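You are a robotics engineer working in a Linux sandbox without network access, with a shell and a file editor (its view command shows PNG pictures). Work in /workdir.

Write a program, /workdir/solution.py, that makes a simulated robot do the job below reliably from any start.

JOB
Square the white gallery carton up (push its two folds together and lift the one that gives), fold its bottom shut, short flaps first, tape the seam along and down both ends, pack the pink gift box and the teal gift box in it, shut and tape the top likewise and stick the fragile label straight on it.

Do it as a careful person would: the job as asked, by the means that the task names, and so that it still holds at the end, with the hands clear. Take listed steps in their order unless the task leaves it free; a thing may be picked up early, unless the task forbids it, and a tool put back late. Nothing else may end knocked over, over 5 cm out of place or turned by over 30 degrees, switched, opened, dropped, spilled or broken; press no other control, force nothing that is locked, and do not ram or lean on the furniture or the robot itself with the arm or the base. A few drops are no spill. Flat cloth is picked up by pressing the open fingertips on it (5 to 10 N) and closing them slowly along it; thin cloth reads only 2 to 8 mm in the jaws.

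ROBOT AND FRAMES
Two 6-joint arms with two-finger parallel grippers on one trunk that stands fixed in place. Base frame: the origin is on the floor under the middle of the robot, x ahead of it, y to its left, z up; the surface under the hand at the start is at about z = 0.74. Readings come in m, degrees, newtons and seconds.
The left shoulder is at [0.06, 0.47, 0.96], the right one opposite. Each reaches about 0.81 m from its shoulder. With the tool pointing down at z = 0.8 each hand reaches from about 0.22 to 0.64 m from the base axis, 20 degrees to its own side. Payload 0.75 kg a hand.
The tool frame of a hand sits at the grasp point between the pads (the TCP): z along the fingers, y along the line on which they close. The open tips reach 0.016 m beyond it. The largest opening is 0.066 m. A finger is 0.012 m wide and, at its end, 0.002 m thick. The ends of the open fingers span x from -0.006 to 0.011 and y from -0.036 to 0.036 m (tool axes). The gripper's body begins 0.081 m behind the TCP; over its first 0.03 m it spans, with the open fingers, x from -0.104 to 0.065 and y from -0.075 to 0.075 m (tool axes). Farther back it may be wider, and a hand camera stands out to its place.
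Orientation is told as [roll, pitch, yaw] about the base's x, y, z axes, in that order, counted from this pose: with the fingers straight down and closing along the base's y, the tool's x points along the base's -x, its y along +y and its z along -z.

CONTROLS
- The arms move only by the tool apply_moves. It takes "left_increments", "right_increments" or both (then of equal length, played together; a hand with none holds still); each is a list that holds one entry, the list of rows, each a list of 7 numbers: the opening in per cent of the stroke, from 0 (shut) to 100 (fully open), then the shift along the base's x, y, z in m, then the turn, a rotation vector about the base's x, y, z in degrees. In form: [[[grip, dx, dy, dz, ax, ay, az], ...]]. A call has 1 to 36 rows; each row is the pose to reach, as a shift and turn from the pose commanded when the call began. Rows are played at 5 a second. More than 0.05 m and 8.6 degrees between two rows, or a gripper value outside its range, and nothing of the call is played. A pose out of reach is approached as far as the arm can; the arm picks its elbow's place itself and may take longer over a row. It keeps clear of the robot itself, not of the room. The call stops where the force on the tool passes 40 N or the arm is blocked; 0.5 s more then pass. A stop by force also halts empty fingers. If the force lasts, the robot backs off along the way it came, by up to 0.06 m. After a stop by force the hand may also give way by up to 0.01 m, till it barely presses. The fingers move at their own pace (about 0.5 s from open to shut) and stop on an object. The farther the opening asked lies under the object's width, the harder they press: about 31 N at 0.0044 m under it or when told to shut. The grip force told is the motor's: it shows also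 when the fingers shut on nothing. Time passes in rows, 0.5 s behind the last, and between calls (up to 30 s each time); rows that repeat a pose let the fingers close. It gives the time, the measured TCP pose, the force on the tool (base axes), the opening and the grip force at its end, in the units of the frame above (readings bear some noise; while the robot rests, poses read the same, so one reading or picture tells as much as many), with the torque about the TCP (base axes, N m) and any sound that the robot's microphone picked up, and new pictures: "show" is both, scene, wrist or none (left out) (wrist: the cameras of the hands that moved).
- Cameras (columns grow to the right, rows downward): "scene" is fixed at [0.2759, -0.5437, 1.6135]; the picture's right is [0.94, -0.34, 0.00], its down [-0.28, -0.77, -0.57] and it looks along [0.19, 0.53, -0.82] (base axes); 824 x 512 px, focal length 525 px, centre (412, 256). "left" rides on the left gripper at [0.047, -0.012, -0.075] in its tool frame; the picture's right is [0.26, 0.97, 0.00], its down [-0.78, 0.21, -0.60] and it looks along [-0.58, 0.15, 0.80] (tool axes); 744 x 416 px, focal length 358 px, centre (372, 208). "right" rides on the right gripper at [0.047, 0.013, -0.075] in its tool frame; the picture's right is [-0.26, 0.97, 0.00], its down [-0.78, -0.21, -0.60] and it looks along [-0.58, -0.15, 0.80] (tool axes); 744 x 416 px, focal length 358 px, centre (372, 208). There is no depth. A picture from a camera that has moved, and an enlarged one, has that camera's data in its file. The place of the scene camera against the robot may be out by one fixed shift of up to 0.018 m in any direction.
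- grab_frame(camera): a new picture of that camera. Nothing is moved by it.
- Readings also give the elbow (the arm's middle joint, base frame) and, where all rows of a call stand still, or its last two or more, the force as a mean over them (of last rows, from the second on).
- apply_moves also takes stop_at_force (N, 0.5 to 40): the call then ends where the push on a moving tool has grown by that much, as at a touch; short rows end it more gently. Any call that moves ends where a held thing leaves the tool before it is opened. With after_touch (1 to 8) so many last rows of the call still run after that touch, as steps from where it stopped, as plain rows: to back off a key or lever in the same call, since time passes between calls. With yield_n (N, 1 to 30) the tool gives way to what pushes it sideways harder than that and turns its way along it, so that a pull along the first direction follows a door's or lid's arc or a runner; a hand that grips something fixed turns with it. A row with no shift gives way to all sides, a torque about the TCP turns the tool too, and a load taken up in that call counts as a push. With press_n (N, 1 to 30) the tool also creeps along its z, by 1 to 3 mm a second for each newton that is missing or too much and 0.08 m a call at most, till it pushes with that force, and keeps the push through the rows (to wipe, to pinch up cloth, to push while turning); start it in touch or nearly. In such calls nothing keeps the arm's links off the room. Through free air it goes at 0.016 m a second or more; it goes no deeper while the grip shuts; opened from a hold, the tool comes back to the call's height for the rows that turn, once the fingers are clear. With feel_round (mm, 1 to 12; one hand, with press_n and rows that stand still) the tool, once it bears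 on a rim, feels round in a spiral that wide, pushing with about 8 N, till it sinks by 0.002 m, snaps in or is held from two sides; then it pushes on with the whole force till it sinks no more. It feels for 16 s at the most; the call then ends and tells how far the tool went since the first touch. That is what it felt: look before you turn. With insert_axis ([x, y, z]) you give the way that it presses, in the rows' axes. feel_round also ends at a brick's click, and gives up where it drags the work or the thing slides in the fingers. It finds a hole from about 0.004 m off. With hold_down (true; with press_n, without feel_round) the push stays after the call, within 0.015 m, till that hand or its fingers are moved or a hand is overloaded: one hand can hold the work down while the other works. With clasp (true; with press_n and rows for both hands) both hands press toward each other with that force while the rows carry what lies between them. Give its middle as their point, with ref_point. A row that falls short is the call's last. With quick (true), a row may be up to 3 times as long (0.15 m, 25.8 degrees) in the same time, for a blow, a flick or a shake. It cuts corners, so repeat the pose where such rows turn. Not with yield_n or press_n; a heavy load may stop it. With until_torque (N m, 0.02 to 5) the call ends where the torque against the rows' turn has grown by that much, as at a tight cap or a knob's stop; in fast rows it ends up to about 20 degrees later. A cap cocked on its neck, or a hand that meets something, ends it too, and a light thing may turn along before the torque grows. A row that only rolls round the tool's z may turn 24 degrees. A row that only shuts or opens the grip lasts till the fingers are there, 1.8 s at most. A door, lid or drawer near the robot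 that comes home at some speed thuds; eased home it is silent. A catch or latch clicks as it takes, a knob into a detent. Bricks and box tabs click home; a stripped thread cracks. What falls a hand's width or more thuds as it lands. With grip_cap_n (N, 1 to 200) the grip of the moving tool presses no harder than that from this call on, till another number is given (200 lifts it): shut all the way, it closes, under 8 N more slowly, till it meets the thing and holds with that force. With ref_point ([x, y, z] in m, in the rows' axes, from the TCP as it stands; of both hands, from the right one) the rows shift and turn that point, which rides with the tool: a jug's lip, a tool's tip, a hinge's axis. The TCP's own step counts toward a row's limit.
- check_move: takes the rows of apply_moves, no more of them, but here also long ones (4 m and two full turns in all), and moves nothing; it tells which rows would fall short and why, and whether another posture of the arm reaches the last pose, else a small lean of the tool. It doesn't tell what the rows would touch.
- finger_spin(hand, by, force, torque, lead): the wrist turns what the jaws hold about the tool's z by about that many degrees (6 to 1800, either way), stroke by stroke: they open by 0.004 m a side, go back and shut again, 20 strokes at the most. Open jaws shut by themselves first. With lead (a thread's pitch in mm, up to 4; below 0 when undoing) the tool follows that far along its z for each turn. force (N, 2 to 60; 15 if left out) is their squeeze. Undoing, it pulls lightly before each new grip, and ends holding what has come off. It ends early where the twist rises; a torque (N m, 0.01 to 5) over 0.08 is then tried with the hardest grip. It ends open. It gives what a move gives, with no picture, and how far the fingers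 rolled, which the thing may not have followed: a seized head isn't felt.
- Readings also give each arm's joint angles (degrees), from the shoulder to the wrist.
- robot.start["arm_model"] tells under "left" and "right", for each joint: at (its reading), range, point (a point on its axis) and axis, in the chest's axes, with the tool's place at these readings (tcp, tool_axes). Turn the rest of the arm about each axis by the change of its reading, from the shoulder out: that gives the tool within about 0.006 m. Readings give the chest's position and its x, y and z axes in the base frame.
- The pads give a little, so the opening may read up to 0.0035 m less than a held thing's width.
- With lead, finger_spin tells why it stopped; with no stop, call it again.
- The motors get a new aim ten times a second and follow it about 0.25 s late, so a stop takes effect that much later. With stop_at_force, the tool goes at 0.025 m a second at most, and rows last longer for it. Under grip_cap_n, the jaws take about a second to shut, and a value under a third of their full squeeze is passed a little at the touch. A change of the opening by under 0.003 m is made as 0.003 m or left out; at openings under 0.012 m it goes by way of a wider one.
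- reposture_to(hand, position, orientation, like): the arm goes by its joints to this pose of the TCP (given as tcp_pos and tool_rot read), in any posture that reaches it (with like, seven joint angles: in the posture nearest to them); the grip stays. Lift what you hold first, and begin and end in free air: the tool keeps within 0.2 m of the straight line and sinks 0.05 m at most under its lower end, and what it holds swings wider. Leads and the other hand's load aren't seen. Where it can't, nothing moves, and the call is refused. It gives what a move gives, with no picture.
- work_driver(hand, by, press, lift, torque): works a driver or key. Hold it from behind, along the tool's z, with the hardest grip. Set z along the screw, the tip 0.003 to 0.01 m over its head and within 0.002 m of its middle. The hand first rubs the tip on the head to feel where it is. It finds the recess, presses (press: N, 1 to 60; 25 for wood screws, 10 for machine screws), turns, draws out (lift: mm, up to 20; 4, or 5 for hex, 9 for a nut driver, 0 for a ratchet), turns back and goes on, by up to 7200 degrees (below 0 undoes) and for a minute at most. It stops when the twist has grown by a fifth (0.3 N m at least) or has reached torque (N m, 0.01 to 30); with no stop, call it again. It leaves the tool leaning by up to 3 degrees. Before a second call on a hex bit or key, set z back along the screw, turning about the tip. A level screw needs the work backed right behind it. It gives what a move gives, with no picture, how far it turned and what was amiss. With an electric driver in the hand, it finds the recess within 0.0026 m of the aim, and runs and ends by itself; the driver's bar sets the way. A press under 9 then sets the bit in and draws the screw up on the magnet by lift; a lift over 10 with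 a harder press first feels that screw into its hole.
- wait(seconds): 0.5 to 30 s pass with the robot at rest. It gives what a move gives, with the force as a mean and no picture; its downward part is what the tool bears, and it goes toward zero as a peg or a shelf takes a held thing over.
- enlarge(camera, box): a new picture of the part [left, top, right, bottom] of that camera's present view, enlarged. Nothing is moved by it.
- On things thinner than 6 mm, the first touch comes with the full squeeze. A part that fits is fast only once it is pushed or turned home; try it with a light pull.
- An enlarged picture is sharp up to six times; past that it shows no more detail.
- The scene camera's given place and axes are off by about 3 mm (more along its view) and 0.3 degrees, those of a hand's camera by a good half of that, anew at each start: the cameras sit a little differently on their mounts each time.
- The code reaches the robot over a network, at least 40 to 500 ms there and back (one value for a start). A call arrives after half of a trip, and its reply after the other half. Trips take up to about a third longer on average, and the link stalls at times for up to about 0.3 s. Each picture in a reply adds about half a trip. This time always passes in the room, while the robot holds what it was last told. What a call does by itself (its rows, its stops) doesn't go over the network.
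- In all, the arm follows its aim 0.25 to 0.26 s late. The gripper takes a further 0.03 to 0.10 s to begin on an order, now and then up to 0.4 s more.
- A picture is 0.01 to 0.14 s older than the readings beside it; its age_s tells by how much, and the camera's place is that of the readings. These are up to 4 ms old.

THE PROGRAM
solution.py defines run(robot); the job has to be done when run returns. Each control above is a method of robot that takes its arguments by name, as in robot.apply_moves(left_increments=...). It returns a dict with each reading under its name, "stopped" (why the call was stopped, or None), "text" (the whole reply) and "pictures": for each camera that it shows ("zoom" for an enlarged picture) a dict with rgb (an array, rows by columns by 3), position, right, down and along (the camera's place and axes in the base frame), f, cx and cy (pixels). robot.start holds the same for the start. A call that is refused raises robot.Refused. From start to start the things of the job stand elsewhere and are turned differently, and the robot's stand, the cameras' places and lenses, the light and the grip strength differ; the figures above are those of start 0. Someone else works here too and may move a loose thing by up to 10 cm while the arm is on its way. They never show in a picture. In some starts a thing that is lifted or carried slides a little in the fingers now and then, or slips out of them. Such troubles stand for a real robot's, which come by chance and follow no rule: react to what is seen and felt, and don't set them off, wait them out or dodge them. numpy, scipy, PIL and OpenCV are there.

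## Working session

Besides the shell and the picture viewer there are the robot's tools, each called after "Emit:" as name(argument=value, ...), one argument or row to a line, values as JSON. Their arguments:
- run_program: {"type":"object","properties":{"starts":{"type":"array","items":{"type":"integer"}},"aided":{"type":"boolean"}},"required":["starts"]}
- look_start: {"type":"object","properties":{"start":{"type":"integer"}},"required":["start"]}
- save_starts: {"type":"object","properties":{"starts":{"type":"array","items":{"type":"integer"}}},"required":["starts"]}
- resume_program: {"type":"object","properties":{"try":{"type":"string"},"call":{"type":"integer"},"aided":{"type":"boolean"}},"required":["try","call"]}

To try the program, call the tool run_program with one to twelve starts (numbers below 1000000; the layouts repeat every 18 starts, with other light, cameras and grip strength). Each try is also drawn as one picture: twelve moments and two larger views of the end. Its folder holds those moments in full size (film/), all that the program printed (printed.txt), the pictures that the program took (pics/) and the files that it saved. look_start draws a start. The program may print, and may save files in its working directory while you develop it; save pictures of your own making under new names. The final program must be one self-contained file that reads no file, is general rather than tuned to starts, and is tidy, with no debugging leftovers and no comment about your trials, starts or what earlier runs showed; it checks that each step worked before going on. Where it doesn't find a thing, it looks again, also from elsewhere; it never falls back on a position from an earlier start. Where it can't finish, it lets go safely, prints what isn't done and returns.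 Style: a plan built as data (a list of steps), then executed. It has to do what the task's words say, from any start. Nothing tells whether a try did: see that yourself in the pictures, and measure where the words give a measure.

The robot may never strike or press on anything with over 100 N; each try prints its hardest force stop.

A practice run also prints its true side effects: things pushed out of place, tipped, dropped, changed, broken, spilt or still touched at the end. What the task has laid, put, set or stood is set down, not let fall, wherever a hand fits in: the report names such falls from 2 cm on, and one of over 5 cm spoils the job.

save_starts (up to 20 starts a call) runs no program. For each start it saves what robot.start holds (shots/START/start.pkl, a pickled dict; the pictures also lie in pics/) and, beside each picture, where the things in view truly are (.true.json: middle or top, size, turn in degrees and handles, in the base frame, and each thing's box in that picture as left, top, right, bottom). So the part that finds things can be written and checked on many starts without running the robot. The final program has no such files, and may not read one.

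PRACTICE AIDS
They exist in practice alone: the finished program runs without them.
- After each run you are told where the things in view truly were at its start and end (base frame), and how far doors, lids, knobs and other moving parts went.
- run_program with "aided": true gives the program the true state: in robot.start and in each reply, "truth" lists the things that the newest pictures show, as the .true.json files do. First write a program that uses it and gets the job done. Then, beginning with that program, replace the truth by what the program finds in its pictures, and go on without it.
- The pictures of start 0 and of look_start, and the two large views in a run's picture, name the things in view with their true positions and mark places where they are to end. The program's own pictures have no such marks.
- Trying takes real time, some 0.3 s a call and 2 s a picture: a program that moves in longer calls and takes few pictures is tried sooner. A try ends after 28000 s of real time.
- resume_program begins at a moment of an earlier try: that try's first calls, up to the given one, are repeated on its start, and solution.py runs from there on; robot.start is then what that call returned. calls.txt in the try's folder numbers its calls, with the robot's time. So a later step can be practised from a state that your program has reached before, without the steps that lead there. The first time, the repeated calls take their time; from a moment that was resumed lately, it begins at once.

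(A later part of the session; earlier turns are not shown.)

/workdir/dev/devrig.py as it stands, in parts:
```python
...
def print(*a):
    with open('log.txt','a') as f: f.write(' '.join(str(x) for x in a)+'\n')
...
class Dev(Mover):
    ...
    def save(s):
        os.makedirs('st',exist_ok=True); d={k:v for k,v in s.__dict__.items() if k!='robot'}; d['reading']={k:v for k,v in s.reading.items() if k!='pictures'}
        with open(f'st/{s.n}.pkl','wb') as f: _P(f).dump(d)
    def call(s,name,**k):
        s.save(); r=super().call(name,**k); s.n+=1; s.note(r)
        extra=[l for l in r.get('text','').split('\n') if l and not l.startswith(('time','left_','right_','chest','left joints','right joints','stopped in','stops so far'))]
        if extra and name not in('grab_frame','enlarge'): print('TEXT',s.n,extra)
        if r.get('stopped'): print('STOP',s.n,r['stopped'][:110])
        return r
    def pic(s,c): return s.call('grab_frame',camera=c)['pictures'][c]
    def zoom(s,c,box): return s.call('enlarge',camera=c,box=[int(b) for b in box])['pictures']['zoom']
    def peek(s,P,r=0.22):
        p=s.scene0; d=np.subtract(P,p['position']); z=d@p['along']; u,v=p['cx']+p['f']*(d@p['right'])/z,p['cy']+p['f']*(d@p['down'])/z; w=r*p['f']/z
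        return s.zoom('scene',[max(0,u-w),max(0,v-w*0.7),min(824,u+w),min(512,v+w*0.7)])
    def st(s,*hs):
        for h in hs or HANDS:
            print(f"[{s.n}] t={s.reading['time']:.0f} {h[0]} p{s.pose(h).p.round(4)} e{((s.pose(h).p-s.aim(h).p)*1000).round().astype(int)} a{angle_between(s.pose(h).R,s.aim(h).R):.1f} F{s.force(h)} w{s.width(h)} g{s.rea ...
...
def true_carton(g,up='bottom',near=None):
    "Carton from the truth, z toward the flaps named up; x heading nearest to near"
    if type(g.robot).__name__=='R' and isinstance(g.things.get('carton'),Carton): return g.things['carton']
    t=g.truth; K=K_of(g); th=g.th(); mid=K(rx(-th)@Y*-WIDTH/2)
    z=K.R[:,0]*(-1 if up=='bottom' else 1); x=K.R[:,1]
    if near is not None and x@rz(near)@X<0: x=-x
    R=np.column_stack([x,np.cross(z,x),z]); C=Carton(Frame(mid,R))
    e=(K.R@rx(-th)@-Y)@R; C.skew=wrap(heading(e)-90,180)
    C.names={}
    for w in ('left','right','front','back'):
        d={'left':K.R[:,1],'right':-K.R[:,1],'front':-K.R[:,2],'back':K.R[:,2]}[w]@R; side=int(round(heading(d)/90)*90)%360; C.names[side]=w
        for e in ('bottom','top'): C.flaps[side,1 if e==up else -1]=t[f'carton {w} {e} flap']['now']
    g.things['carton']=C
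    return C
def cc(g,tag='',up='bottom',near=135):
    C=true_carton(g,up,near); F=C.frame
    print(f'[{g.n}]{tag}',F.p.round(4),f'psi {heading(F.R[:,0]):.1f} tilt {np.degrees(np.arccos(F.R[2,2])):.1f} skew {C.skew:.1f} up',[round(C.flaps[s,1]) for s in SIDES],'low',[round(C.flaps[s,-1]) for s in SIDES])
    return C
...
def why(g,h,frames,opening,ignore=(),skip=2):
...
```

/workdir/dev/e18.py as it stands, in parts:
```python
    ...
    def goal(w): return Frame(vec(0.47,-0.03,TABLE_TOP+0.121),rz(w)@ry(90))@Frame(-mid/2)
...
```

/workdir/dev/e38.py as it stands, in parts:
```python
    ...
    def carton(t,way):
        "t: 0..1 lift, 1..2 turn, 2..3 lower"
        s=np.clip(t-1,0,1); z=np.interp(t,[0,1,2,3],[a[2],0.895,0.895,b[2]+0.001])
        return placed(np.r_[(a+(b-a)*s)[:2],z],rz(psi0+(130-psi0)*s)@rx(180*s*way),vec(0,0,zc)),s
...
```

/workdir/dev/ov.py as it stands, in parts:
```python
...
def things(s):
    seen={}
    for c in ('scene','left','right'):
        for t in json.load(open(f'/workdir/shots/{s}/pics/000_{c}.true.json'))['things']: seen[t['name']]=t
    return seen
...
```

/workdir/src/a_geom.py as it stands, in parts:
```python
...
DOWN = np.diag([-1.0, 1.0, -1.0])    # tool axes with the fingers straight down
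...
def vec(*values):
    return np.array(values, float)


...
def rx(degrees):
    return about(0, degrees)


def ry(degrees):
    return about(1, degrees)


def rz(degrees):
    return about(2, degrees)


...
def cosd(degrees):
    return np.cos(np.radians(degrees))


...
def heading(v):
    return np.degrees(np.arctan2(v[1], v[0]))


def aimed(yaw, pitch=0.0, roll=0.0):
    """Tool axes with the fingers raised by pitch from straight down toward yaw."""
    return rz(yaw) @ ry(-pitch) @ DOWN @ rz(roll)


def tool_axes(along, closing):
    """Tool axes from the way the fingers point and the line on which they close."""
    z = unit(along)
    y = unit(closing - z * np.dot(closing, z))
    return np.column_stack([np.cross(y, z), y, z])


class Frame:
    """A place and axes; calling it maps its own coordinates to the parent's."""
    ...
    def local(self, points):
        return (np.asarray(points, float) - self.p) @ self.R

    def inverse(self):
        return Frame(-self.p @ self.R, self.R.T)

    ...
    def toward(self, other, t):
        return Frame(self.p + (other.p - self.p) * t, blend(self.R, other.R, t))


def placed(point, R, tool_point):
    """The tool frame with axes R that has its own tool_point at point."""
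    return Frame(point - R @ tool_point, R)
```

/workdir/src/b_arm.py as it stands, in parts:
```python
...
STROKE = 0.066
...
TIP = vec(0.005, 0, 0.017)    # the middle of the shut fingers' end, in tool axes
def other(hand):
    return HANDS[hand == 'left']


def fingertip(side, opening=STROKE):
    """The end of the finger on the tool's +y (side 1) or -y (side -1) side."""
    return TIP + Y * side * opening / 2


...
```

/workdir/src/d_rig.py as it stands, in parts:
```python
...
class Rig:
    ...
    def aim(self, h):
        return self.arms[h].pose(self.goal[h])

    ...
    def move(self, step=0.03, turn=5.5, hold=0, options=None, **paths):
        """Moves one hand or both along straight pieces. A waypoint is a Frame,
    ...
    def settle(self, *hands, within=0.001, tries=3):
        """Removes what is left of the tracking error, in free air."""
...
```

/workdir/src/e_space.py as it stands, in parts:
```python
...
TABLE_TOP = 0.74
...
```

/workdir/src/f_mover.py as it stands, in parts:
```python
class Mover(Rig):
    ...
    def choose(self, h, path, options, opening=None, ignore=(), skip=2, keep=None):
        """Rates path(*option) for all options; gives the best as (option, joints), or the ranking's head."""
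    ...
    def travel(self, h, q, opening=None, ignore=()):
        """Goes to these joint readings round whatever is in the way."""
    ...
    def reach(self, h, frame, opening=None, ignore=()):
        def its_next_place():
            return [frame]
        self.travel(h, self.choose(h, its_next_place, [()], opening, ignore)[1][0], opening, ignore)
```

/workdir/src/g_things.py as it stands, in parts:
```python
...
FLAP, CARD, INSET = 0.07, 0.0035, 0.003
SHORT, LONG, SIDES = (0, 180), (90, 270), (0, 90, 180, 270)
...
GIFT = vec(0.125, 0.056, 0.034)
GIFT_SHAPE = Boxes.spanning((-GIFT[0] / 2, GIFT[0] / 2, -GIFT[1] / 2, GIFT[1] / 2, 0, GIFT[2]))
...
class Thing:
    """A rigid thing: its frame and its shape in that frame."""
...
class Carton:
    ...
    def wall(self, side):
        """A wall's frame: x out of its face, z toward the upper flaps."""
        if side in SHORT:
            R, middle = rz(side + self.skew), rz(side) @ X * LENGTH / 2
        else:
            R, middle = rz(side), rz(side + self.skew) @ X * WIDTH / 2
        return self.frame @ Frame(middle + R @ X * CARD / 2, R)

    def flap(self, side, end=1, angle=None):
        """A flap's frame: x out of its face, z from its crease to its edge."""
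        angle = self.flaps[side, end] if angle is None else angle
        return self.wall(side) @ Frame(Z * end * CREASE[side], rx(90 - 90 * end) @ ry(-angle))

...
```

```bash
cd /workdir; dev/see 5 3 0.5 | grep -v leeway
```

```text
[177] [ 0.4112 -0.1509  0.861 ] psi 129.7 tilt 0.0 skew -2.1 up [90, 90, 90, 90] low [0, 2, 0, 0]
[180] t=486 r p[ 0.4822 -0.4847  0.7741] e[ 2 -1  5] a1.1 F[-4.2  0.3  4. ] w0.0218 g19.6
(160, 45, 180)
[187] [ 0.4112 -0.1499  0.8615] psi 129.7 tilt 0.4 skew -2.1 up [90, 90, 90, 90] low [0, 1, 0, 0]
(55, 0.46, -0.1, 90) [[   7.   52.   83.   40.   86. -144.]
 [  11.   48.   90.   44.   81. -144.]
 [  12.   40.   95.   43.   87. -120.]
 [  17.   47.   94.   72.  102.  -54.]]
[194]in [ 0.4122 -0.1499  0.862 ] psi 129.7 tilt 0.8 skew -2.1 up [90, 90, 90, 90] low [0, 1, 31, 0]
[194] t=523 r p[ 0.4152 -0.2645  0.7779] e[ 5 -5  2] a1.1 F[14.  -1.5 -9.9] w0.0277 g0.2
[197]in [ 0.4112 -0.1499  0.8615] psi 129.7 tilt 0.4 skew -2.1 up [90, 90, 90, 90] low [0, 1, 35, 0]
[197] t=525 r p[ 0.4085 -0.2606  0.7731] e[-2 -1 -2] a0.7 F[-5.2 -5.7  2.2] w0.0278 g0.2
[198]shut [ 0.4099 -0.1504  0.8605] psi 129.3 tilt 0.4 skew -2.1 up [90, 90, 90, 90] low [0, 0, 34, 0]
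[198] t=527 r p[ 0.4082 -0.2596  0.7735] e[-2  0 -2] a0.8 F[-1.  -5.1  2.7] w0.0026 g20.0
202 lifted [ 2. -0.  1.] [ 0.4  0.8 -0.1] [34, 0, 0, 0]
[202] t=537 r p[ 0.3933 -0.2589  0.8131] e[-3  3  1] a0.9 F[ 9.8  2.2 -8. ] w0.0025 g20.0
203 half [ 0. -1. -0.] [1. 1. 0.] [34, 0, 0, 0]
[203] t=539 r p[ 0.3615 -0.2428  0.8734] e[-2  3  2] a0.4 F[10.9  2.5 -7.1] w0.0025 g19.9
205 rolled [ 1. -3. -1.] [ 1.3  1.1 -0.3] [34, 0, 0, 0]
[205] t=543 r p[ 0.3706 -0.1804  0.8957] e[-4  2  0] a1.2 F[-9.5 -3.3  4.8] w0.0026 g19.8
207 down [ 1. -1. -0.] [ 0.1  1.2 -0.3] [34, 0, 0, 0]
[207] t=545 r p[ 0.3702 -0.1803  0.8849] e[-4  3  1] a1.2 F[-10.3  -2.8   8.9] w0.0025 g20.1
209 free [ 62.   2. -24.] [-0.3 10.   0.2] [18, 1, 0, 0]
[209] t=552 r p[ 0.4065 -0.233   0.8827] e[-3 -1 -1] a0.6 F[-10.9  -0.8   5.1] w0.0275 g0.1
[210] [ 0.4665 -0.0875  0.8137] psi 100.4 tilt 90.0 skew -2.1 up [90, 90, 90, 90] low [0, 0, 18, 1]
end call 210
```

View /workdir/pics/m.png

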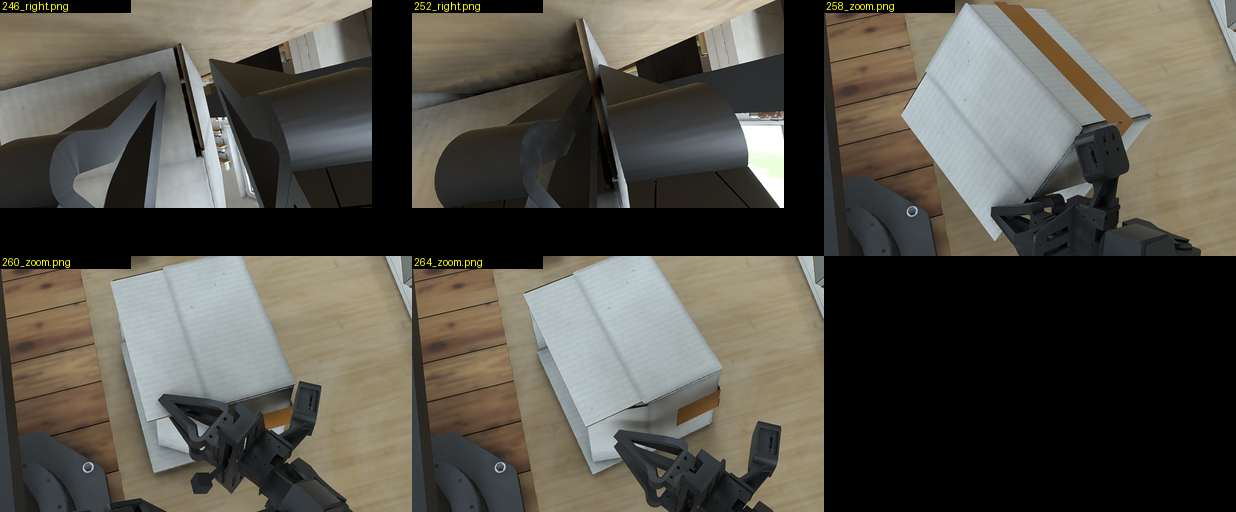

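```bash
cd /workdir
python3 - <<'E'
import json,glob
for f in glob.glob('/workdir/shots/6/pics/*scene*.true.json'):
    d=json.load(open(f))
    for t in (d if isinstance(d,list) else d.get('things',d)):
        if any(k in t['name'] for k in ('inside','gift','label','leaf')): print(t)
E
ls runs/*/pics/*zoom* | wc -l; ls pics | head -50
```

```text
{'name': 'pink gift box', 'centre': [0.379, 0.22, 0.757], 'size': [0.125, 0.056, 0.034], 'yaw': -93.0, 'tilt': 0, 'foot_top_z': [0.74, 0.774], 'box': [321, 196, 358, 257]}
{'name': 'white gallery carton inside', 'top': [0.425, -0.02, 0.813], 'size': [0.188, 0.128], 'yaw': -90.0}
{'name': 'teal gift box', 'centre': [0.473, 0.229, 0.757], 'size': [0.125, 0.056, 0.034], 'yaw': -105.0, 'tilt': 0, 'foot_top_z': [0.74, 0.774], 'box': [369, 185, 398, 242]}
{'name': 'fragile label', 'centre': [0.585, 0.26, 0.815], 'size': [0.076, 0.114, 0.0], 'yaw': -93.0, 'tilt': 0, 'foot_top_z': [0.814, 0.816], 'box': [401, 155, 465, 189]}
{'name': 'label feeder', 'centre': [0.611, 0.259, 0.777], 'size': [0.12, 0.118, 0.075], 'yaw': -93.0, 'tilt': 0, 'foot_top_z': [0.74, 0.815], 'box': [411, 147, 481, 219]}
266
cal2.png
cal6.png
cal7.png
m.png
m_scene0.png
m_scene1.png
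m_scene2.png
r023.png
r024.png
```

```bash
cd /workdir; cat > dev/t.py <<'E'
def experiment(g):
    g.zoom('scene',[515,95,824,410])
E
dev/mk dev/t.py; python3 - <<'E'
from PIL import Image
import glob
im=Image.open('/workdir/start0/pics/000_scene.png'); print(im.size)
E
ls runs/00[0-5]*/pics | head -40
```

```text
dry ok
(824, 512)
runs/002_start7/pics:
000_left.json
000_left.png
000_right.json
000_right.png
000_scene.json
000_scene.png
003_right.json
003_right.png
006_right.json
006_right.png
008_right.json
008_right.png
010_right.json
010_right.png
013_right.json
013_right.png
015_right.json
015_right.png
016_scene.json
016_scene.png

runs/003_start7/pics:
000_left.json
000_left.png
000_right.json
000_right.png
000_scene.json
000_scene.png
004_right.json
004_right.png
005_zoom.json
005_zoom.png
008_right.json
008_right.png
009_zoom.json
009_zoom.png
011_right.json
011_right.png
012_zoom.json
```

Emit:
run_program(
  starts=[6],
)

```text
start 6: the program ran to its end; ended at 0 s after 1 calls; force stops 0; side effects: none; picture: runs/071_start6/film.png
truly, at the start (base frame, m): white gallery carton middle [0.47, -0.02, 0.742], turned -90.0 degrees; pink gift box middle [0.379, 0.22, 0.757], turned -93.0 degrees; white gallery carton inside top [0.425, -0.02, 0.813], turned -90.0 degrees; teal gift box middle [0.473, 0.229, 0.757], turned -105.0 degrees; fragile label middle [0.585, 0.26, 0.815], turned -93.0 degrees; white gallery carton front bottom flap middle [0.384, -0.02, 0.742], turned to 0.0 degrees (shut 90.0, open 0.0); white gallery carton left bottom flap middle [0.388, 0.01, 0.748], turned to 0.0 degrees (shut 90.0, open 0.0); white gallery carton back bottom flap middle [0.384, -0.16, 0.751], turned to 0.0 degrees (shut 90.0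, open 0.0); label feeder middle [0.611, 0.259, 0.777], turned -93.0 degrees; white gallery carton right bottom flap middle [0.388, -0.19, 0.744], turned to -0.0 degrees (shut 90.0, open 0.0); white gallery carton left wall middle [0.47, 0.01, 0.748], turned to 2.0 degrees (shut 90.0, open 0.0); white gallery carton back wall middle [0.47, -0.16, 0.751], turned to 178.0 degrees (shut 90.0, open 0.0); white gallery carton right wall middle [0.47, -0.19, 0.744], turned to 2.0 degrees (shut 90.0, open 0.0); white gallery carton left top flap middle [0.552, 0.01, 0.748], turned to 0.0 degrees (shut 90.0, open 0.0); white gallery carton front top flap middle [0.556, -0.02, 0.742], turned to 0.0 degrees (shut 90.0, open 0.0); white gallery carton back top flap middle [0.556, -0.16, 0.751], turned to 0.0 degrees (shut 90.0, open 0.0)
truly, at the end (base frame, m): white gallery carton middle [0.47, -0.02, 0.742], turned -90.0 degrees; pink gift box middle [0.379, 0.22, 0.757], turned -93.0 degrees; white gallery carton inside top [0.425, -0.02, 0.813], turned -90.0 degrees; teal gift box middle [0.473, 0.229, 0.757], turned -105.0 degrees; fragile label middle [0.585, 0.26, 0.815], turned -93.0 degrees; white gallery carton front bottom flap middle [0.384, -0.02, 0.742], turned to 0.0 degrees (shut 90.0, open 0.0); white gallery carton left bottom flap middle [0.388, 0.01, 0.748], turned to 0.0 degrees (shut 90.0, open 0.0); white gallery carton back bottom flap middle [0.384, -0.16, 0.751], turned to 0.0 degrees (shut 90.0, open 0.0); label feeder middle [0.611, 0.259, 0.777], turned -93.0 degrees; white gallery carton right bottom flap middle [0.388, -0.19, 0.744], turned to -0.0 degrees (shut 90.0, open 0.0); white gallery carton left wall middle [0.47, 0.01, 0.748], turned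 to 2.0 degrees (shut 90.0, open 0.0); white gallery carton back wall middle [0.47, -0.16, 0.751], turned to 178.0 degrees (shut 90.0, open 0.0); white gallery carton right wall middle [0.47, -0.19, 0.744], turned to 2.0 degrees (shut 90.0, open 0.0); white gallery carton left top flap middle [0.552, 0.01, 0.748], turned to 0.0 degrees (shut 90.0, open 0.0); white gallery carton front top flap middle [0.556, -0.02, 0.742], turned to 0.0 degrees (shut 90.0, open 0.0); white gallery carton back top flap middle [0.556, -0.16, 0.751], turned to 0.0 degrees (shut 90.0, open 0.0)
truly, parts that move: white gallery carton front bottom flap turns from 90 (shut) to 0 (open) degrees: 0 at the start, 0 to 0 on the way, 0 at the end; white gallery carton left bottom flap turns from 90 (shut) to 0 (open) degrees: 0 at the start, 0 to 0 on the way, 0 at the end; white gallery carton back bottom flap turns from 90 (shut) to 0 (open) degrees: 0 at the start, 0 to 0 on the way, 0 at the end; white gallery carton right bottom flap turns from 90 (shut) to 0 (open) degrees: -0 at the start, -0 to -0 on the way, -0 at the end; white gallery carton left wall turns from 90 (shut) to 0 (open) degrees: 2 at the start, 2 to 2 on the way, 2 at the end; white gallery carton back wall turns from 90 (shut) to 0 (open) degrees: 178 at the start, 178 to 178 on the way, 178 at the end; white gallery carton right wall turns from 90 (shut) to 0 (open) degrees: 2 at the start, 2 to 2 on the way, 2 at the end; white gallery carton left top flap turns from 90 (shut) to 0 (open) degrees: 0 at the start, 0 to 0 on the way, 0 at the end
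```

```bash
cd /workdir; ls runs/071*/pics; python3 - <<'E'
from PIL import Image
import glob
Image.open(glob.glob('/workdir/runs/071*/pics/*zoom.png')[0]).save('/workdir/pics/m.png')
E
```

```text
000_left.json
000_left.png
000_right.json
000_right.png
000_scene.json
000_scene.png
001_zoom.json
001_zoom.png
```

View /workdir/pics/m.png

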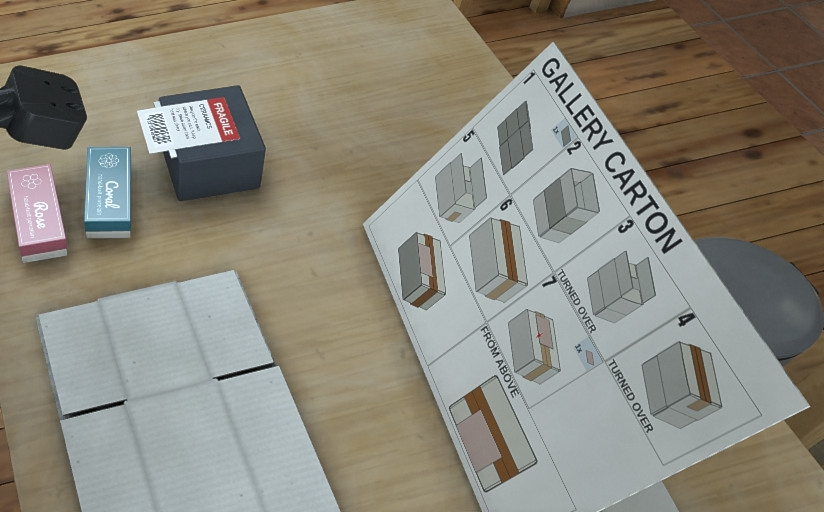

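```bash
cd /workdir
cat > dev/e42.py <<'E'
def carry(g,goal,lift,h='right',sides=None):
    C=g.things['carton']
    def pinch(side,s,lean,w): return C.frame.inverse()@C.wall(side)@Frame(vec(0,0,0.056),rx(lean)@tool_axes(-Z,X*s))
    def carrying(*o):
        H=pinch(*o); a,b=C.frame@H,goal@Frame(vec(0,0,0),rz(o[3]))@H
        return [a-a.R[:,2]*0.1,a]+[(a+Z*lift).toward(b+Z*lift,t) for t in np.linspace(0,1,8)]+[b+Z*0.001,b-b.R[:,2]*0.1]
    o,q=g.choose(h,carrying,[(side,s,lean,w) for lean in (0,15,-15) for side in sides or LONG for s in (1,-1) for w in (0,180)],0.03,ignore=('carton',)); print(o)
    P=carrying(*o); g.travel(h,q[0],0.03); g.settle(h); g.move(**{h:P[1]},step=0.015); g.move(**{h:0.0},hold=3,options=dict(grip_cap_n=200))
    g.move(**{h:P[2:-2]},step=0.015,turn=4); g.move(**{h:P[-2]},step=0.006); g.move(**{h:0.03},hold=2); g.move(**{h:P[-1]}); C.frame=goal
def bend(g,side,to):
    C=g.things['carton']; a0=C.flaps[side,1]
    def pinch(s,lean,a): return C.flap(side,1,a)@Frame(vec(0,0,0.06),rx(lean)@tool_axes(-Z,X*s))
    def prebend(s,lean): a=pinch(s,lean,a0); return [a-a.R[:,2]*0.05]+[pinch(s,lean,a) for a in np.linspace(a0,to,6)]
    o,q=g.choose('right',prebend,[(s,lean) for lean in (0,15,-15) for s in (1,-1)],0.03,ignore=('carton',)); P=prebend(*o)
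    g.travel('right',q[0],0.03); g.settle('right'); g.move(right=P[1],step=0.015); g.move(right=0.0,hold=3)
    g.move(right=P[2:],step=0.008,turn=4,hold=5); cc(g,'bent','top')
    g.move(right=pinch(*o,to*0.3),step=0.008,turn=4); g.move(right=0.03,hold=2); T=g.aim('right'); g.move(right=T-T.R[:,2]*0.06)
def box(g,n): t=g.truth[n+' gift box']; g.things[n]=Thing(Frame(vec(*t['centre'][:2],TABLE_TOP),rz(t['yaw'])),GIFT_SHAPE); return g.things[n].frame
def experiment(g):
    C=cc(g,up='top'); side=max(LONG,key=lambda s:C.wall(s).p[2])
    carry(g,Frame(vec(0.44,-0.27,TABLE_TOP+0.053),rz(115)),0.06,sides=[side]); C=cc(g,'up','top'); g.peek(C.frame.p)
    bend(g,max(SHORT,key=lambda s:C.flaps[s,1]),-25); C=cc(g,'straight','top'); F=C.frame
    g.reach('right',Frame(vec(0.3,-0.45,1.08),DOWN)); g.pic('scene')
    for n,x0 in (('pink',0.034),('teal',-0.032)):
        B=box(g,n)
        def grip(w,p,u,s,deep=0.02): return placed(rz(w)@vec(u,0,GIFT[2]-deep),aimed(w,p,s),TIP)
        def relay(w,p,u,s,x,y,yaw):
            H=grip(w,p,u,s); a,b=B@H,Frame(vec(x,y,TABLE_TOP),rz(yaw-w))@H
            return [a+Z*0.06,a,a+Z*0.07,b+Z*0.07,b+Z*0.001,b+Z*0.06]
        o,q=g.choose('left',relay,[(w,p,u,0,0.41,y,-55) for p in (20,30,40) for u in (0,-0.02,0.02) for w in (0,180) for y in (-0.05,-0.03)],STROKE,ignore=(n,)); print(o); P=relay(*o)
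        g.travel('left',q[0],STROKE); g.move(left=P[1]+Z*0.025); g.settle('left'); g.move(left=P[1],step=0.01); g.move(left=0.0,hold=5,options=dict(grip_cap_n=12)); g.st('left')
        g.move(left=P[2:4],step=0.02); g.move(left=P[4],step=0.01); g.move(left=STROKE,hold=2); g.move(left=P[5]); del g.things[n]; g.reach('left',Frame(vec(0.3,0.25,1.05),DOWN))
        g.pic('scene'); B=box(g,n); print(B.p,heading(B.R[:,0]))
        def inside(w,x,z,tilt): return F@Frame(vec(x,0,-0.045+z),ry(-tilt*np.sign(x0))@rz(-90-w))
        def packing(w):
            H=grip(w,23,0.035,0,0.013); a=B@H
            return [a+Z*0.06,a,a+Z*0.2,inside(w,0,0.19,0)@H,inside(w,0,0.05,0)@H,inside(w,x0*1.1,0.045,9)@H,inside(w,x0*1.1,0.013,9)@H]
        why(g,'right',packing(0),0.056,(n,))
        o,q=g.choose('right',packing,[(0,),(180,)],STROKE,ignore=(n,'carton','pink')); print(o,q.round()); P=packing(*o)
        g.travel('right',q[0],STROKE); g.move(right=P[1]+Z*0.025); g.settle('right'); g.move(right=P[1],step=0.01); g.settle('right'); g.move(right=0.0,hold=5,options=dict(grip_cap_n=12)); g.st('right')
        def show(tag): t=g.truth[n+' gift box']; print(g.n,tag,(F.local(t['centre'])*1000).round(),t['yaw'],t['tilt']); cc(g,'','top')
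        g.move(right=P[2:4],step=0.02); g.settle('right'); g.pic('right'); show('over')
        g.move(right=P[4],step=0.01); show('mid'); g.move(right=P[5:],step=0.005,turn=2); g.pic('right'); show('down'); g.st('right')
        g.move(right=0.062,hold=2); show('let go'); g.move(right=[P[5],P[4],P[3]],step=0.01); del g.things[n]; g.peek(F.p); show('out')
E
V=v dev/mk dev/e42.py 070 210 | cut -c1-220 | grep -v '^\['
```

```text
dry ok
TROUBLE the right hand has no posture for carrying [21]
end call 210
```

```bash
cd /workdir; sed -i "s|^    o,q=g.choose(h,carrying|    if 0: [why(g,h,carrying(sides[0],s,0,0),0.03,('carton',)) for s in (1,-1)]\n&|" dev/e42.py; sed 's/if 0: \[why/if 1: [why/' dev/e42.py > /tmp/t.py;  V=v dev/mk /tmp/t.py 070 210 | cut -c1-220
```

```text
dry ok
[210] [ 0.4665 -0.0875  0.8137] psi 100.4 tilt 90.0 skew -2.1 up [90, 90, 90, 90] low [0, 0, 18, 1]
 leeway [nan, nan, nan, nan, nan, nan, nan, nan, nan, nan, nan, nan] q4 [nan, nan, nan, nan, nan, nan, nan, nan, nan, nan, nan, nan] q2min nan
 leeway [nan, nan, nan, nan, nan, nan, nan, nan, nan, nan, nan, nan] q4 [nan, nan, nan, nan, nan, nan, nan, nan, nan, nan, nan, nan] q2min nan
 leeway [nan, nan, nan, nan, nan, nan, nan, nan, nan, nan, nan, nan] q4 [nan, nan, nan, nan, nan, nan, nan, nan, nan, nan, nan, nan] q2min nan
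 leeway [nan, nan, nan, nan, nan, nan, nan, nan, nan, nan, nan, nan] q4 [nan, nan, nan, nan, nan, nan, nan, nan, nan, nan, nan, nan] q2min nan
TROUBLE the right hand has no posture for carrying [22]
end call 210
```

```bash
cd /workdir; sed -i "s|isinstance(g.things.get('carton'),Carton): return|isinstance(g.things.get('carton'),Carton) and getattr(g.things['carton'],'up','bottom')==up: return|; s|    C.names={}|    C.names={}; C.up=up|" dev/devrig.py; V=v dev/mk dev/e42.py 070 210 | cut -c1-220 | grep -v '^\['
```

```text
dry ok
(270, 1, 15, 180)
(0, 20, -0.02, 0, 0.41, -0.05, -55)
 leeway [nan, nan, nan, nan, nan, nan, nan] q4 [nan, nan, nan, nan, nan, nan, nan] q2min nan
 leeway [nan, nan, nan, nan, nan, nan, nan] q4 [nan, nan, nan, nan, nan, nan, nan] q2min nan
TROUBLE the right hand has no posture for packing [40]
end call 246
```

```bash
cd /workdir; python3 - <<'E'
p='dev/e42.py'; s=open(p).read()
s=s.replace("        g.pic('scene'); B=box(g,n)","        if type(g.robot).__name__=='R': g.truth[n+' gift box'].update(centre=[o[4],o[5],0.757],yaw=o[6])\n        g.pic('scene'); B=box(g,n)")
open(p,'w').write(s)
E
V=v dev/mk dev/e42.py 070 210 | cut -c1-220 | grep -v '^\['
```

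```text
dry ok
(270, 1, 15, 180)
(0, 20, -0.02, 0, 0.41, -0.05, -55)
 leeway [17.0, 11.0, 17.0, 60.0, 48.0, 47.0, 42.0] q4 [84.0, 77.0, 107.0, 50.0, 26.0, 25.0, 20.0] q2min 31.0
    carton [20.0, 8.0, 20.0, 20.0, 1.0, 1.0, 2.0]
 leeway [17.0, 11.0, -3.0, -4.0, -2.0, -21.0, -26.0] q4 [-83.0, -77.0, -106.0, -50.0, -25.0, -24.0, -19.0] q2min 31.0
(180,) [[ 46.  46.  65.  22.  67. -89.]
 [ 46.  51.  66.  24.  61. -93.]
 [ 46.  40.  49.  20.  88. -80.]
 [ 29.   8. 100.  -4.  50.   3.]
 [ 29.  20. 111.  -5.  26.   5.]
 [ 29.  21. 112.  14.  25.  -9.]
 [ 29.  26. 112.  19.  20. -14.]]
258 over [212. -66. -36.] -55 0
259 mid [212. -66. -36.] -55 0
261 down [212. -66. -36.] -55 0
262 let go [212. -66. -36.] -55 0
264 out [212. -66. -36.] -55 0
(180, 20, -0.02, 0, 0.41, -0.05, -55)
 leeway [17.0, 11.0, 17.0, 60.0, 48.0, 47.0, 42.0] q4 [84.0, 77.0, 107.0, 50.0, 26.0, 26.0, 22.0] q2min 31.0
    carton [20.0, 8.0, 20.0, 20.0, 1.0, -7.0, -11.0]
 leeway [17.0, 11.0, -3.0, -4.0, -2.0, 12.0, 17.0] q4 [-83.0, -77.0, -106.0, -50.0, -25.0, -26.0, -21.0] q2min 31.0
    carton [20.0, 8.0, 20.0, 20.0, 1.0, -7.0, -11.0]
(180,) [[ 46.  46.  65.  22.  67. -89.]
 [ 46.  51.  66.  24.  61. -93.]
 [ 46.  40.  49.  20.  88. -80.]
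 [ 29.   8. 100.  -4.  50.   3.]
 [ 29.  20. 111.  -5.  26.   5.]
 [ 29.  21. 112. -25.  26.  19.]
 [ 29.  26. 112. -29.  22.  24.]]
288 over [212. -66. -36.] -55 0
289 mid [212. -66. -36.] -55 0
291 down [212. -66. -36.] -55 0
292 let go [212. -66. -36.] -55 0
294 out [212. -66. -36.] -55 0
end call 294
```

Emit:
resume_program(
  try="070_start6",
  call=210,
  aided=true,
)

```text
start 6: the program ran to its end; ended at 726 s after 79 calls; force stops 0; side effects: none; picture: runs/072_start6/film.png
truly, at the start (base frame, m): white gallery carton middle [0.47, -0.02, 0.742], turned -90.0 degrees; pink gift box middle [0.379, 0.22, 0.757], turned -93.0 degrees; white gallery carton inside top [0.425, -0.02, 0.813], turned -90.0 degrees; teal gift box middle [0.473, 0.229, 0.757], turned -105.0 degrees; fragile label middle [0.585, 0.26, 0.815], turned -93.0 degrees; white gallery carton front bottom flap middle [0.384, -0.02, 0.742], turned to 0.0 degrees (shut 90.0, open 0.0); white gallery carton left bottom flap middle [0.388, 0.01, 0.748], turned to 0.0 degrees (shut 90.0, open 0.0); white gallery carton back bottom flap middle [0.384, -0.16, 0.751], turned to 0.0 degrees (shut 90.0, open 0.0); label feeder middle [0.611, 0.259, 0.777], turned -93.0 degrees; white gallery carton right bottom flap middle [0.388, -0.19, 0.744], turned to -0.0 degrees (shut 90.0, open 0.0); white gallery carton left wall middle [0.47, 0.01, 0.748], turned to 2.0 degrees (shut 90.0, open 0.0); white gallery carton back wall middle [0.47, -0.16, 0.751], turned to 178.0 degrees (shut 90.0, open 0.0); white gallery carton right wall middle [0.47, -0.19, 0.744], turned to 2.0 degrees (shut 90.0, open 0.0); white gallery carton left top flap middle [0.552, 0.01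, 0.748], turned to 0.0 degrees (shut 90.0, open 0.0); white gallery carton front top flap middle [0.556, -0.02, 0.742], turned to 0.0 degrees (shut 90.0, open 0.0); white gallery carton back top flap middle [0.556, -0.16, 0.751], turned to 0.0 degrees (shut 90.0, open 0.0)
truly, at the end (base frame, m): white gallery carton middle [0.494, -0.219, 0.792], turned -65.0 degrees; pink gift box middle [0.419, -0.228, 0.764], turned -154.0 degrees; white gallery carton inside top [0.429, -0.25, 0.748], turned -65.0 degrees; teal gift box middle [0.449, -0.289, 0.764], turned 25.0 degrees; fragile label middle [0.585, 0.26, 0.815], turned -93.0 degrees; white gallery carton front top flap middle [0.493, -0.219, 0.879], turned to 1.1 degrees (shut 90.0, open 0.0); white gallery carton right top flap middle [0.475, -0.345, 0.875], turned to -1.5 degrees (shut 90.0, open 0.0); white gallery carton back top flap middle [0.366, -0.285, 0.879], turned to -0.2 degrees (shut 90.0, open 0.0); white gallery carton left top flap middle [0.39, -0.167, 0.874], turned to 12.8 degrees (shut 90.0, open 0.0); white gallery carton right wall middle [0.474, -0.344, 0.792], turned to 87.9 degrees (shut 90.0, open 0.0); white gallery carton back wall middle [0.366, -0.285, 0.792], turned to 92.1 degrees (shut 90.0, open 0.0); white gallery carton left wall middle [0.386, -0.16, 0.792], turned to 87.9 degrees (shut 90.0, open 0.0); white gallery carton front bottom flap middle [0.462, -0.234, 0.742], turned to 90.2 degrees (shut 90.0, open 0.0); white gallery carton right bottom flap middle [0.458, -0.312, 0.746], turned to 89.9 degrees (shut 90.0, open 0.0); white gallery carton back bottom flap middle [0.399, -0.27, 0.742], turned to 90.2 degrees (shut 90.0, open 0.0); white gallery carton left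 bottom flap middle [0.403, -0.192, 0.746], turned to 89.9 degrees (shut 90.0, open 0.0)
truly, parts that move: white gallery carton front bottom flap turns from 90 (shut) to 0 (open) degrees: 0 at the start, 0 to 90.4 on the way, 90.2 at the end; white gallery carton left bottom flap turns from 90 (shut) to 0 (open) degrees: 0 at the start, 0 to 90.1 on the way, 89.9 at the end; white gallery carton back bottom flap turns from 90 (shut) to 0 (open) degrees: 0 at the start, 0 to 90.3 on the way, 90.2 at the end; white gallery carton right bottom flap turns from 90 (shut) to 0 (open) degrees: -0 at the start, -0 to 90.2 on the way, 89.9 at the end; white gallery carton left wall turns from 90 (shut) to 0 (open) degrees: 2 at the start, 2 to 87.9 on the way, 87.9 at the end; white gallery carton back wall turns from 90 (shut) to 0 (open) degrees: 178 at the start, 92.1 to 178 on the way, 92.1 at the end; white gallery carton right wall turns from 90 (shut) to 0 (open) degrees: 2 at the start, 2 to 87.9 on the way, 87.9 at the end; white gallery carton left top flap turns from 90 (shut) to 0 (open) degrees: 0 at the start, 0 to 35.3 on the way, 12.8 at the end
```

```bash
cd /workdir; dev/see 10 4 0.45 | grep -v -e leeway -e '^ \[' -e '^    carton'
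```

```text
[210] [ 0.4665 -0.0875  0.8137] psi 100.4 tilt 90.0 skew 2.1 up [0, 1, 18, 0] low [90, 90, 90, 90]
(270, 1, 15, 180)
[219]up [ 0.4387 -0.2748  0.792 ] psi 114.3 tilt 0.0 skew 2.1 up [17, 0, 0, 1] low [90, 90, 90, 90]
[227]bent [ 0.4432 -0.2798  0.8503] psi 114.5 tilt 30.0 skew 2.1 up [6, 0, 0, 1] low [90, 90, 90, 90]
[230]straight [ 0.435  -0.2594  0.792 ] psi 114.8 tilt 0.0 skew 2.1 up [13, 0, 0, 1] low [90, 90, 90, 90]
(0, 20, -0.02, 0, 0.41, -0.05, -55)
[239] t=620 l p[0.3817 0.2406 0.7717] e[2 0 0] a0.3 F[-4.9  1.2  5.2] w0.0553 g10.9
[ 0.408 -0.05   0.74 ] -56.0
(180,) [[ 47.  45.  66.  22.  67. -88.]
[252] t=646 r p[ 0.3911 -0.0235  0.7778] e[ 2 -1 -1] a0.3 F[-6.  -7.1  5. ] w0.0553 g11.4
254 over [ -1.  -2. 162.] -155.0 1
[254] [ 0.435  -0.2594  0.792 ] psi 114.8 tilt 0.0 skew 2.1 up [13, 0, 0, 1] low [90, 90, 90, 90]
255 mid [-1.  1. 20.] -156.0 1
[255] [ 0.435  -0.2594  0.792 ] psi 114.8 tilt 0.0 skew 2.1 up [13, 0, 0, 1] low [90, 90, 90, 90]
257 down [ 36.   1. -16.] -155.0 9
[257] [ 0.43   -0.2504  0.792 ] psi 114.8 tilt 0.0 skew 2.1 up [13, 0, 0, 1] low [90, 90, 90, 90]
[257] t=660 r p[ 0.4505 -0.2166  0.7968] e[-1  0 -1] a0.4 F[3.3 0.4 3.9] w0.0553 g10.9
258 let go [ 37.   1. -28.] -155.0 7
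[258] [ 0.43   -0.2504  0.792 ] psi 114.8 tilt 0.0 skew 2.1 up [13, 0, 0, 1] low [90, 90, 90, 90]
260 out [ 37.   1. -28.] -155.0 7
[260] [ 0.43   -0.2494  0.792 ] psi 114.8 tilt 0.0 skew 2.1 up [13, 0, 0, 1] low [90, 90, 90, 90]
(180, 20, -0.02, 0, 0.41, -0.05, -55)
[265] t=676 l p[0.4683 0.209  0.7726] e[1 0 1] a0.3 F[ 4.3 -4.2  7.3] w0.0553 g11.2
[ 0.409 -0.051  0.74 ] 126.0
(0,) [[ 46.  45.  65.  22.  68. -90.]
[279] t=704 r p[ 0.3907 -0.0238  0.7784] e[1 1 0] a0.5 F[ 9.5 10.3  0.5] w0.0553 g11.4
283 over [ -0.   1. 162.] 24.0 1
[283] [ 0.43   -0.2494  0.792 ] psi 114.8 tilt 0.0 skew 2.1 up [13, 0, 0, 1] low [90, 90, 90, 90]
284 mid [ 1.  2. 23.] 25.0 1
[284] [ 0.43   -0.2494  0.792 ] psi 114.8 tilt 0.0 skew 2.1 up [13, 0, 0, 1] low [90, 90, 90, 90]
286 down [-31.  -0. -16.] 25.0 8
[286] [ 0.4304 -0.2522  0.792 ] psi 115.5 tilt 0.0 skew 2.1 up [13, 0, -2, 1] low [90, 90, 90, 90]
[286] t=719 r p[ 0.4779 -0.2703  0.7983] e[1 2 0] a0.2 F[1.4 1.2 3.5] w0.0553 g11.6
287 let go [-33.  -0. -28.] 25.0 0
[287] [ 0.4304 -0.2522  0.792 ] psi 115.5 tilt 0.0 skew 2.1 up [13, 0, -2, 1] low [90, 90, 90, 90]
289 out [-33.  -0. -28.] 25.0 0
[289] [ 0.4304 -0.2522  0.792 ] psi 115.5 tilt 0.0 skew 2.1 up [13, 0, -2, 1] low [90, 90, 90, 90]
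end call 289
```

View /workdir/pics/m.png

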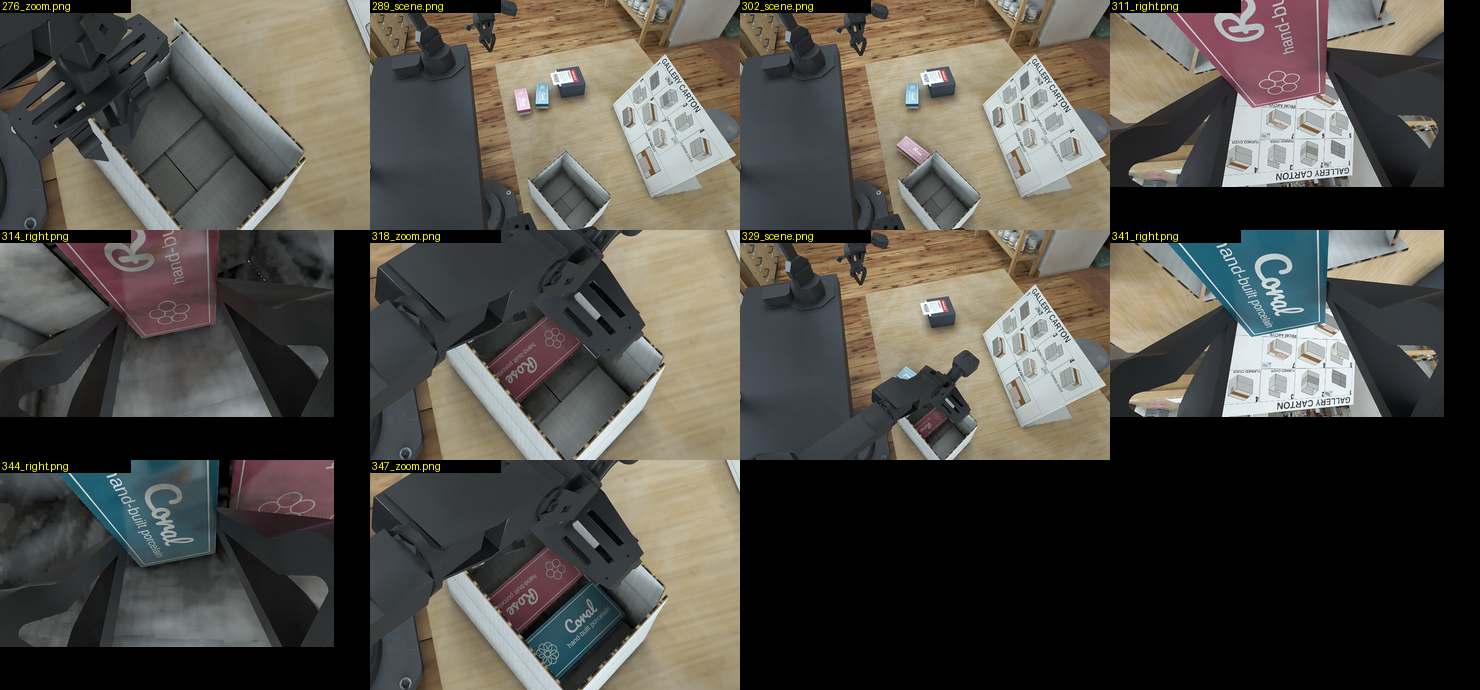

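```bash
cd /workdir
cat dev/e28.py; grep -v '^TEXT' runs/048*/log.txt | cut -c1-200 | tail -32
```

```text
def experiment(g):
    C=cc(g); who={'right':180,'left':0}; S={'right':1,'left':1}
    def at(h,a,s,out=0):
        f=lambda *v:np.interp(a,[0,30,60,90,110,135,160,175],v); side=who[h]
        R=C.wall(side).R@aimed(180,f(32,25,15,8,4,0,0,0),s*90); op=f(50,55,62,62,55,38,20,10)/1000
        inner=np.sign(R[:,1]@-C.wall(side).R[:,0])
        return placed(C.flap(side,1,a)(CARD/2+out+0.002*max(0,cosd(a)),0,f(56,56,54,50,47,42,38,36)/1000)+R@X*-0.01,R,fingertip(inner,op)),op
    a0=115
    for top,wait in ((120,0),(120,30),(120,0),(120,0),(150,0),(150,10),(155,0),(160,0),(164,0)):
        for _ in range(4):
            if not g.move(**{h:[at(h,a,S[h]) for a in np.linspace(a0,top,4)] for h in who},step=0.008,hold=1): break
            a0=top
        if wait: g.call('wait',seconds=wait)
        t=g.truth; A=lambda:[g.truth[f'carton {w} bottom flap']['now'] for w in ('right','left')]; held=A()
        for _ in range(3):
            if not g.move(**{h:[at(h,a,S[h]) for a in np.arange(top,top*0.42,-12)] for h in who},step=0.012,hold=2): break
        print(g.n,top,wait,held,'->',A()); a0=top*0.6
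    g.move(**{h:g.aim(h)+Z*0.08 for h in who}); C=cc(g)
[72] [ 0.4412 -0.0797  0.861 ] psi 119.9 tilt 0.0 skew -2.8 up [91, -2, 106, -2] low [0, -1, 0, 2]
74 120 0 [104.7, 112.8] -> [58.6, 61.7]
77 120 30 [108.7, 116.8] -> [63.2, 69.9]
79 120 0 [105.3, 113.5] -> [63.2, 69.9]
81 120 0 [105.4, 111.3] -> [63.2, 69.9]
83 150 0 [129.5, 138.3] -> [68.4, 75.6]
86 150 10 [135.2, 142.4] -> [81.3, 85.7]
88 155 0 [144.8, 142.6] -> [83.6, 86.0]
90 160 0 [150.4, 147.8] -> [86.1, 87.4]
92 164 0 [154.1, 150.8] -> [88.6, 88.9]
[93] [ 0.4433 -0.0821  0.861 ] psi 119.4 tilt 0.0 skew -2.0 up [89, -1, 89, -1] low [0, 0, 0, 1]
end call 93
```

```bash
cd /workdir; sed -n '1,9p' dev/e42.py | grep -v 'if 0' > dev/e43.py; cat >> dev/e43.py <<'E'
def short_flaps(g,up):
    C=cc(g,'',up); who={'right':180,'left':0}
    def at(h,a,s,out=0):
        f=lambda *v:np.interp(a,[0,30,60,90,110,135,160,175],v); side=who[h]
        R=C.wall(side).R@aimed(180,f(32,25,15,8,4,0,0,0),s*90); op=f(50,55,62,62,55,38,20,10)/1000
        inner=np.sign(R[:,1]@-C.wall(side).R[:,0])
        return placed(C.flap(side,1,a)(CARD/2+out+0.002*max(0,cosd(a)),0,f(56,56,54,50,47,42,38,36)/1000)+R@X*-0.01,R,fingertip(inner,op)),op
    S={}; A={h:C.flaps[who[h],1] for h in who}
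    for h in who:
        def folding(s): return [at(h,A[h],s,0.02)[0]+Z*0.04]+[at(h,a,s)[0] for a in np.linspace(A[h],160,10)]
        (S[h],),q=g.choose(h,folding,[(1,),(-1,)],0.06,ignore=('carton',other(h))); print(S,q[[0,-1]].round().tolist()); g.travel(h,q[0],0.05)
    g.move(**{h:at(h,A[h],S[h],0.008) for h in who},step=0.01); g.settle('left','right')
    for top in (60,100,135,163):
        n=max(2,int((top-min(A.values()))/5)); W={h:[at(h,a,S[h]) for a in np.linspace(A[h],top,n+1)[1:]] for h in who}
        if g.move(**W,step=0.006,hold=1): g.move(**{h:W[h][-1] for h in who},step=0.006,hold=1)
        cc(g,f'held {top}',up); A={h:top for h in who}
    g.call('wait',seconds=9); cc(g,'waited',up); g.st()
    for _ in range(3):
        if not g.move(**{h:[at(h,a,S[h]) for a in np.arange(top,70,-10)] for h in who},step=0.01,hold=1): break
    g.move(**{h:g.aim(h)+Z*0.08 for h in who}); cc(g,'free',up)
def long_flaps(g,up):
    C=cc(g,'',up); who={'right':90,'left':270}
    def at(h,a,s,yaw,out=0):
        f=lambda *v:np.interp(a,[0,45,90],v); side=who[h]
        return placed(C.flap(side,1,a)(CARD/2+out+0.002,0,f(56,52,48)/1000),C.wall(side).R@aimed(180+yaw,f(55,50,45),s),TIP)
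    O={}
    for h in who:
        def folding(*o): return [at(h,0,*o,0.02)+Z*0.02]+[at(h,a,*o) for a in range(0,91,15)]
        O[h],q=g.choose(h,folding,[(s,yaw) for yaw in (0,20,-20,40,-40,55,-55) for s in (0,90,-90,180)],0.0,ignore=('carton',other(h))); print(O,q[[0,-1]].round().tolist()); g.travel(h,q[0],0.0)
    g.move(**{h:at(h,0,*O[h],0.006) for h in who},step=0.01); g.settle('left','right'); a0=0
    for top in (30,92):
        if g.move(**{h:[at(h,a,*O[h]) for a in np.r_[np.arange(a0,top,5),top]] for h in who},step=0.006,hold=1): break
        cc(g,f'held {top}',up); a0=top
    g.call('wait',seconds=6)
    g.move(**{h:[at(h,a,*O[h]) for a in range(90,39,-10)]+[at(h,40,*O[h],0.03)] for h in who},step=0.008); cc(g,'free',up)
def experiment(g):
    cc(g,'','top'); g.pic('scene')
    carry(g,Frame(vec(0.43,-0.09,0.792),rz(125)),0.002); g.peek(vec(0.43,-0.09,0.8))
    for n in ('pink','teal'): print(cc(g,'','top').frame.local(g.truth[n+' gift box']['centre']).round(3))
    short_flaps(g,'top'); g.reach('left',Frame(vec(0.3,0.25,1.05),DOWN)); g.peek(vec(0.43,-0.09,0.8))
    carry(g,Frame(vec(0.41,-0.16,0.792),rz(133)),0.002)
    long_flaps(g,'top'); g.peek(vec(0.41,-0.16,0.8))
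E
V=v dev/mk dev/e43.py 072 289 | cut -c1-220 | grep -v '^\['
```

```text
dry ok
(90, 1, 0, 0)
{'right': 1} [[-0.0, 33.0, 72.0, 25.0, 92.0, -32.0], [19.0, 30.0, 95.0, -3.0, 56.0, -10.0]]
TROUBLE the left hand has no posture for folding [48]
end call 298
```

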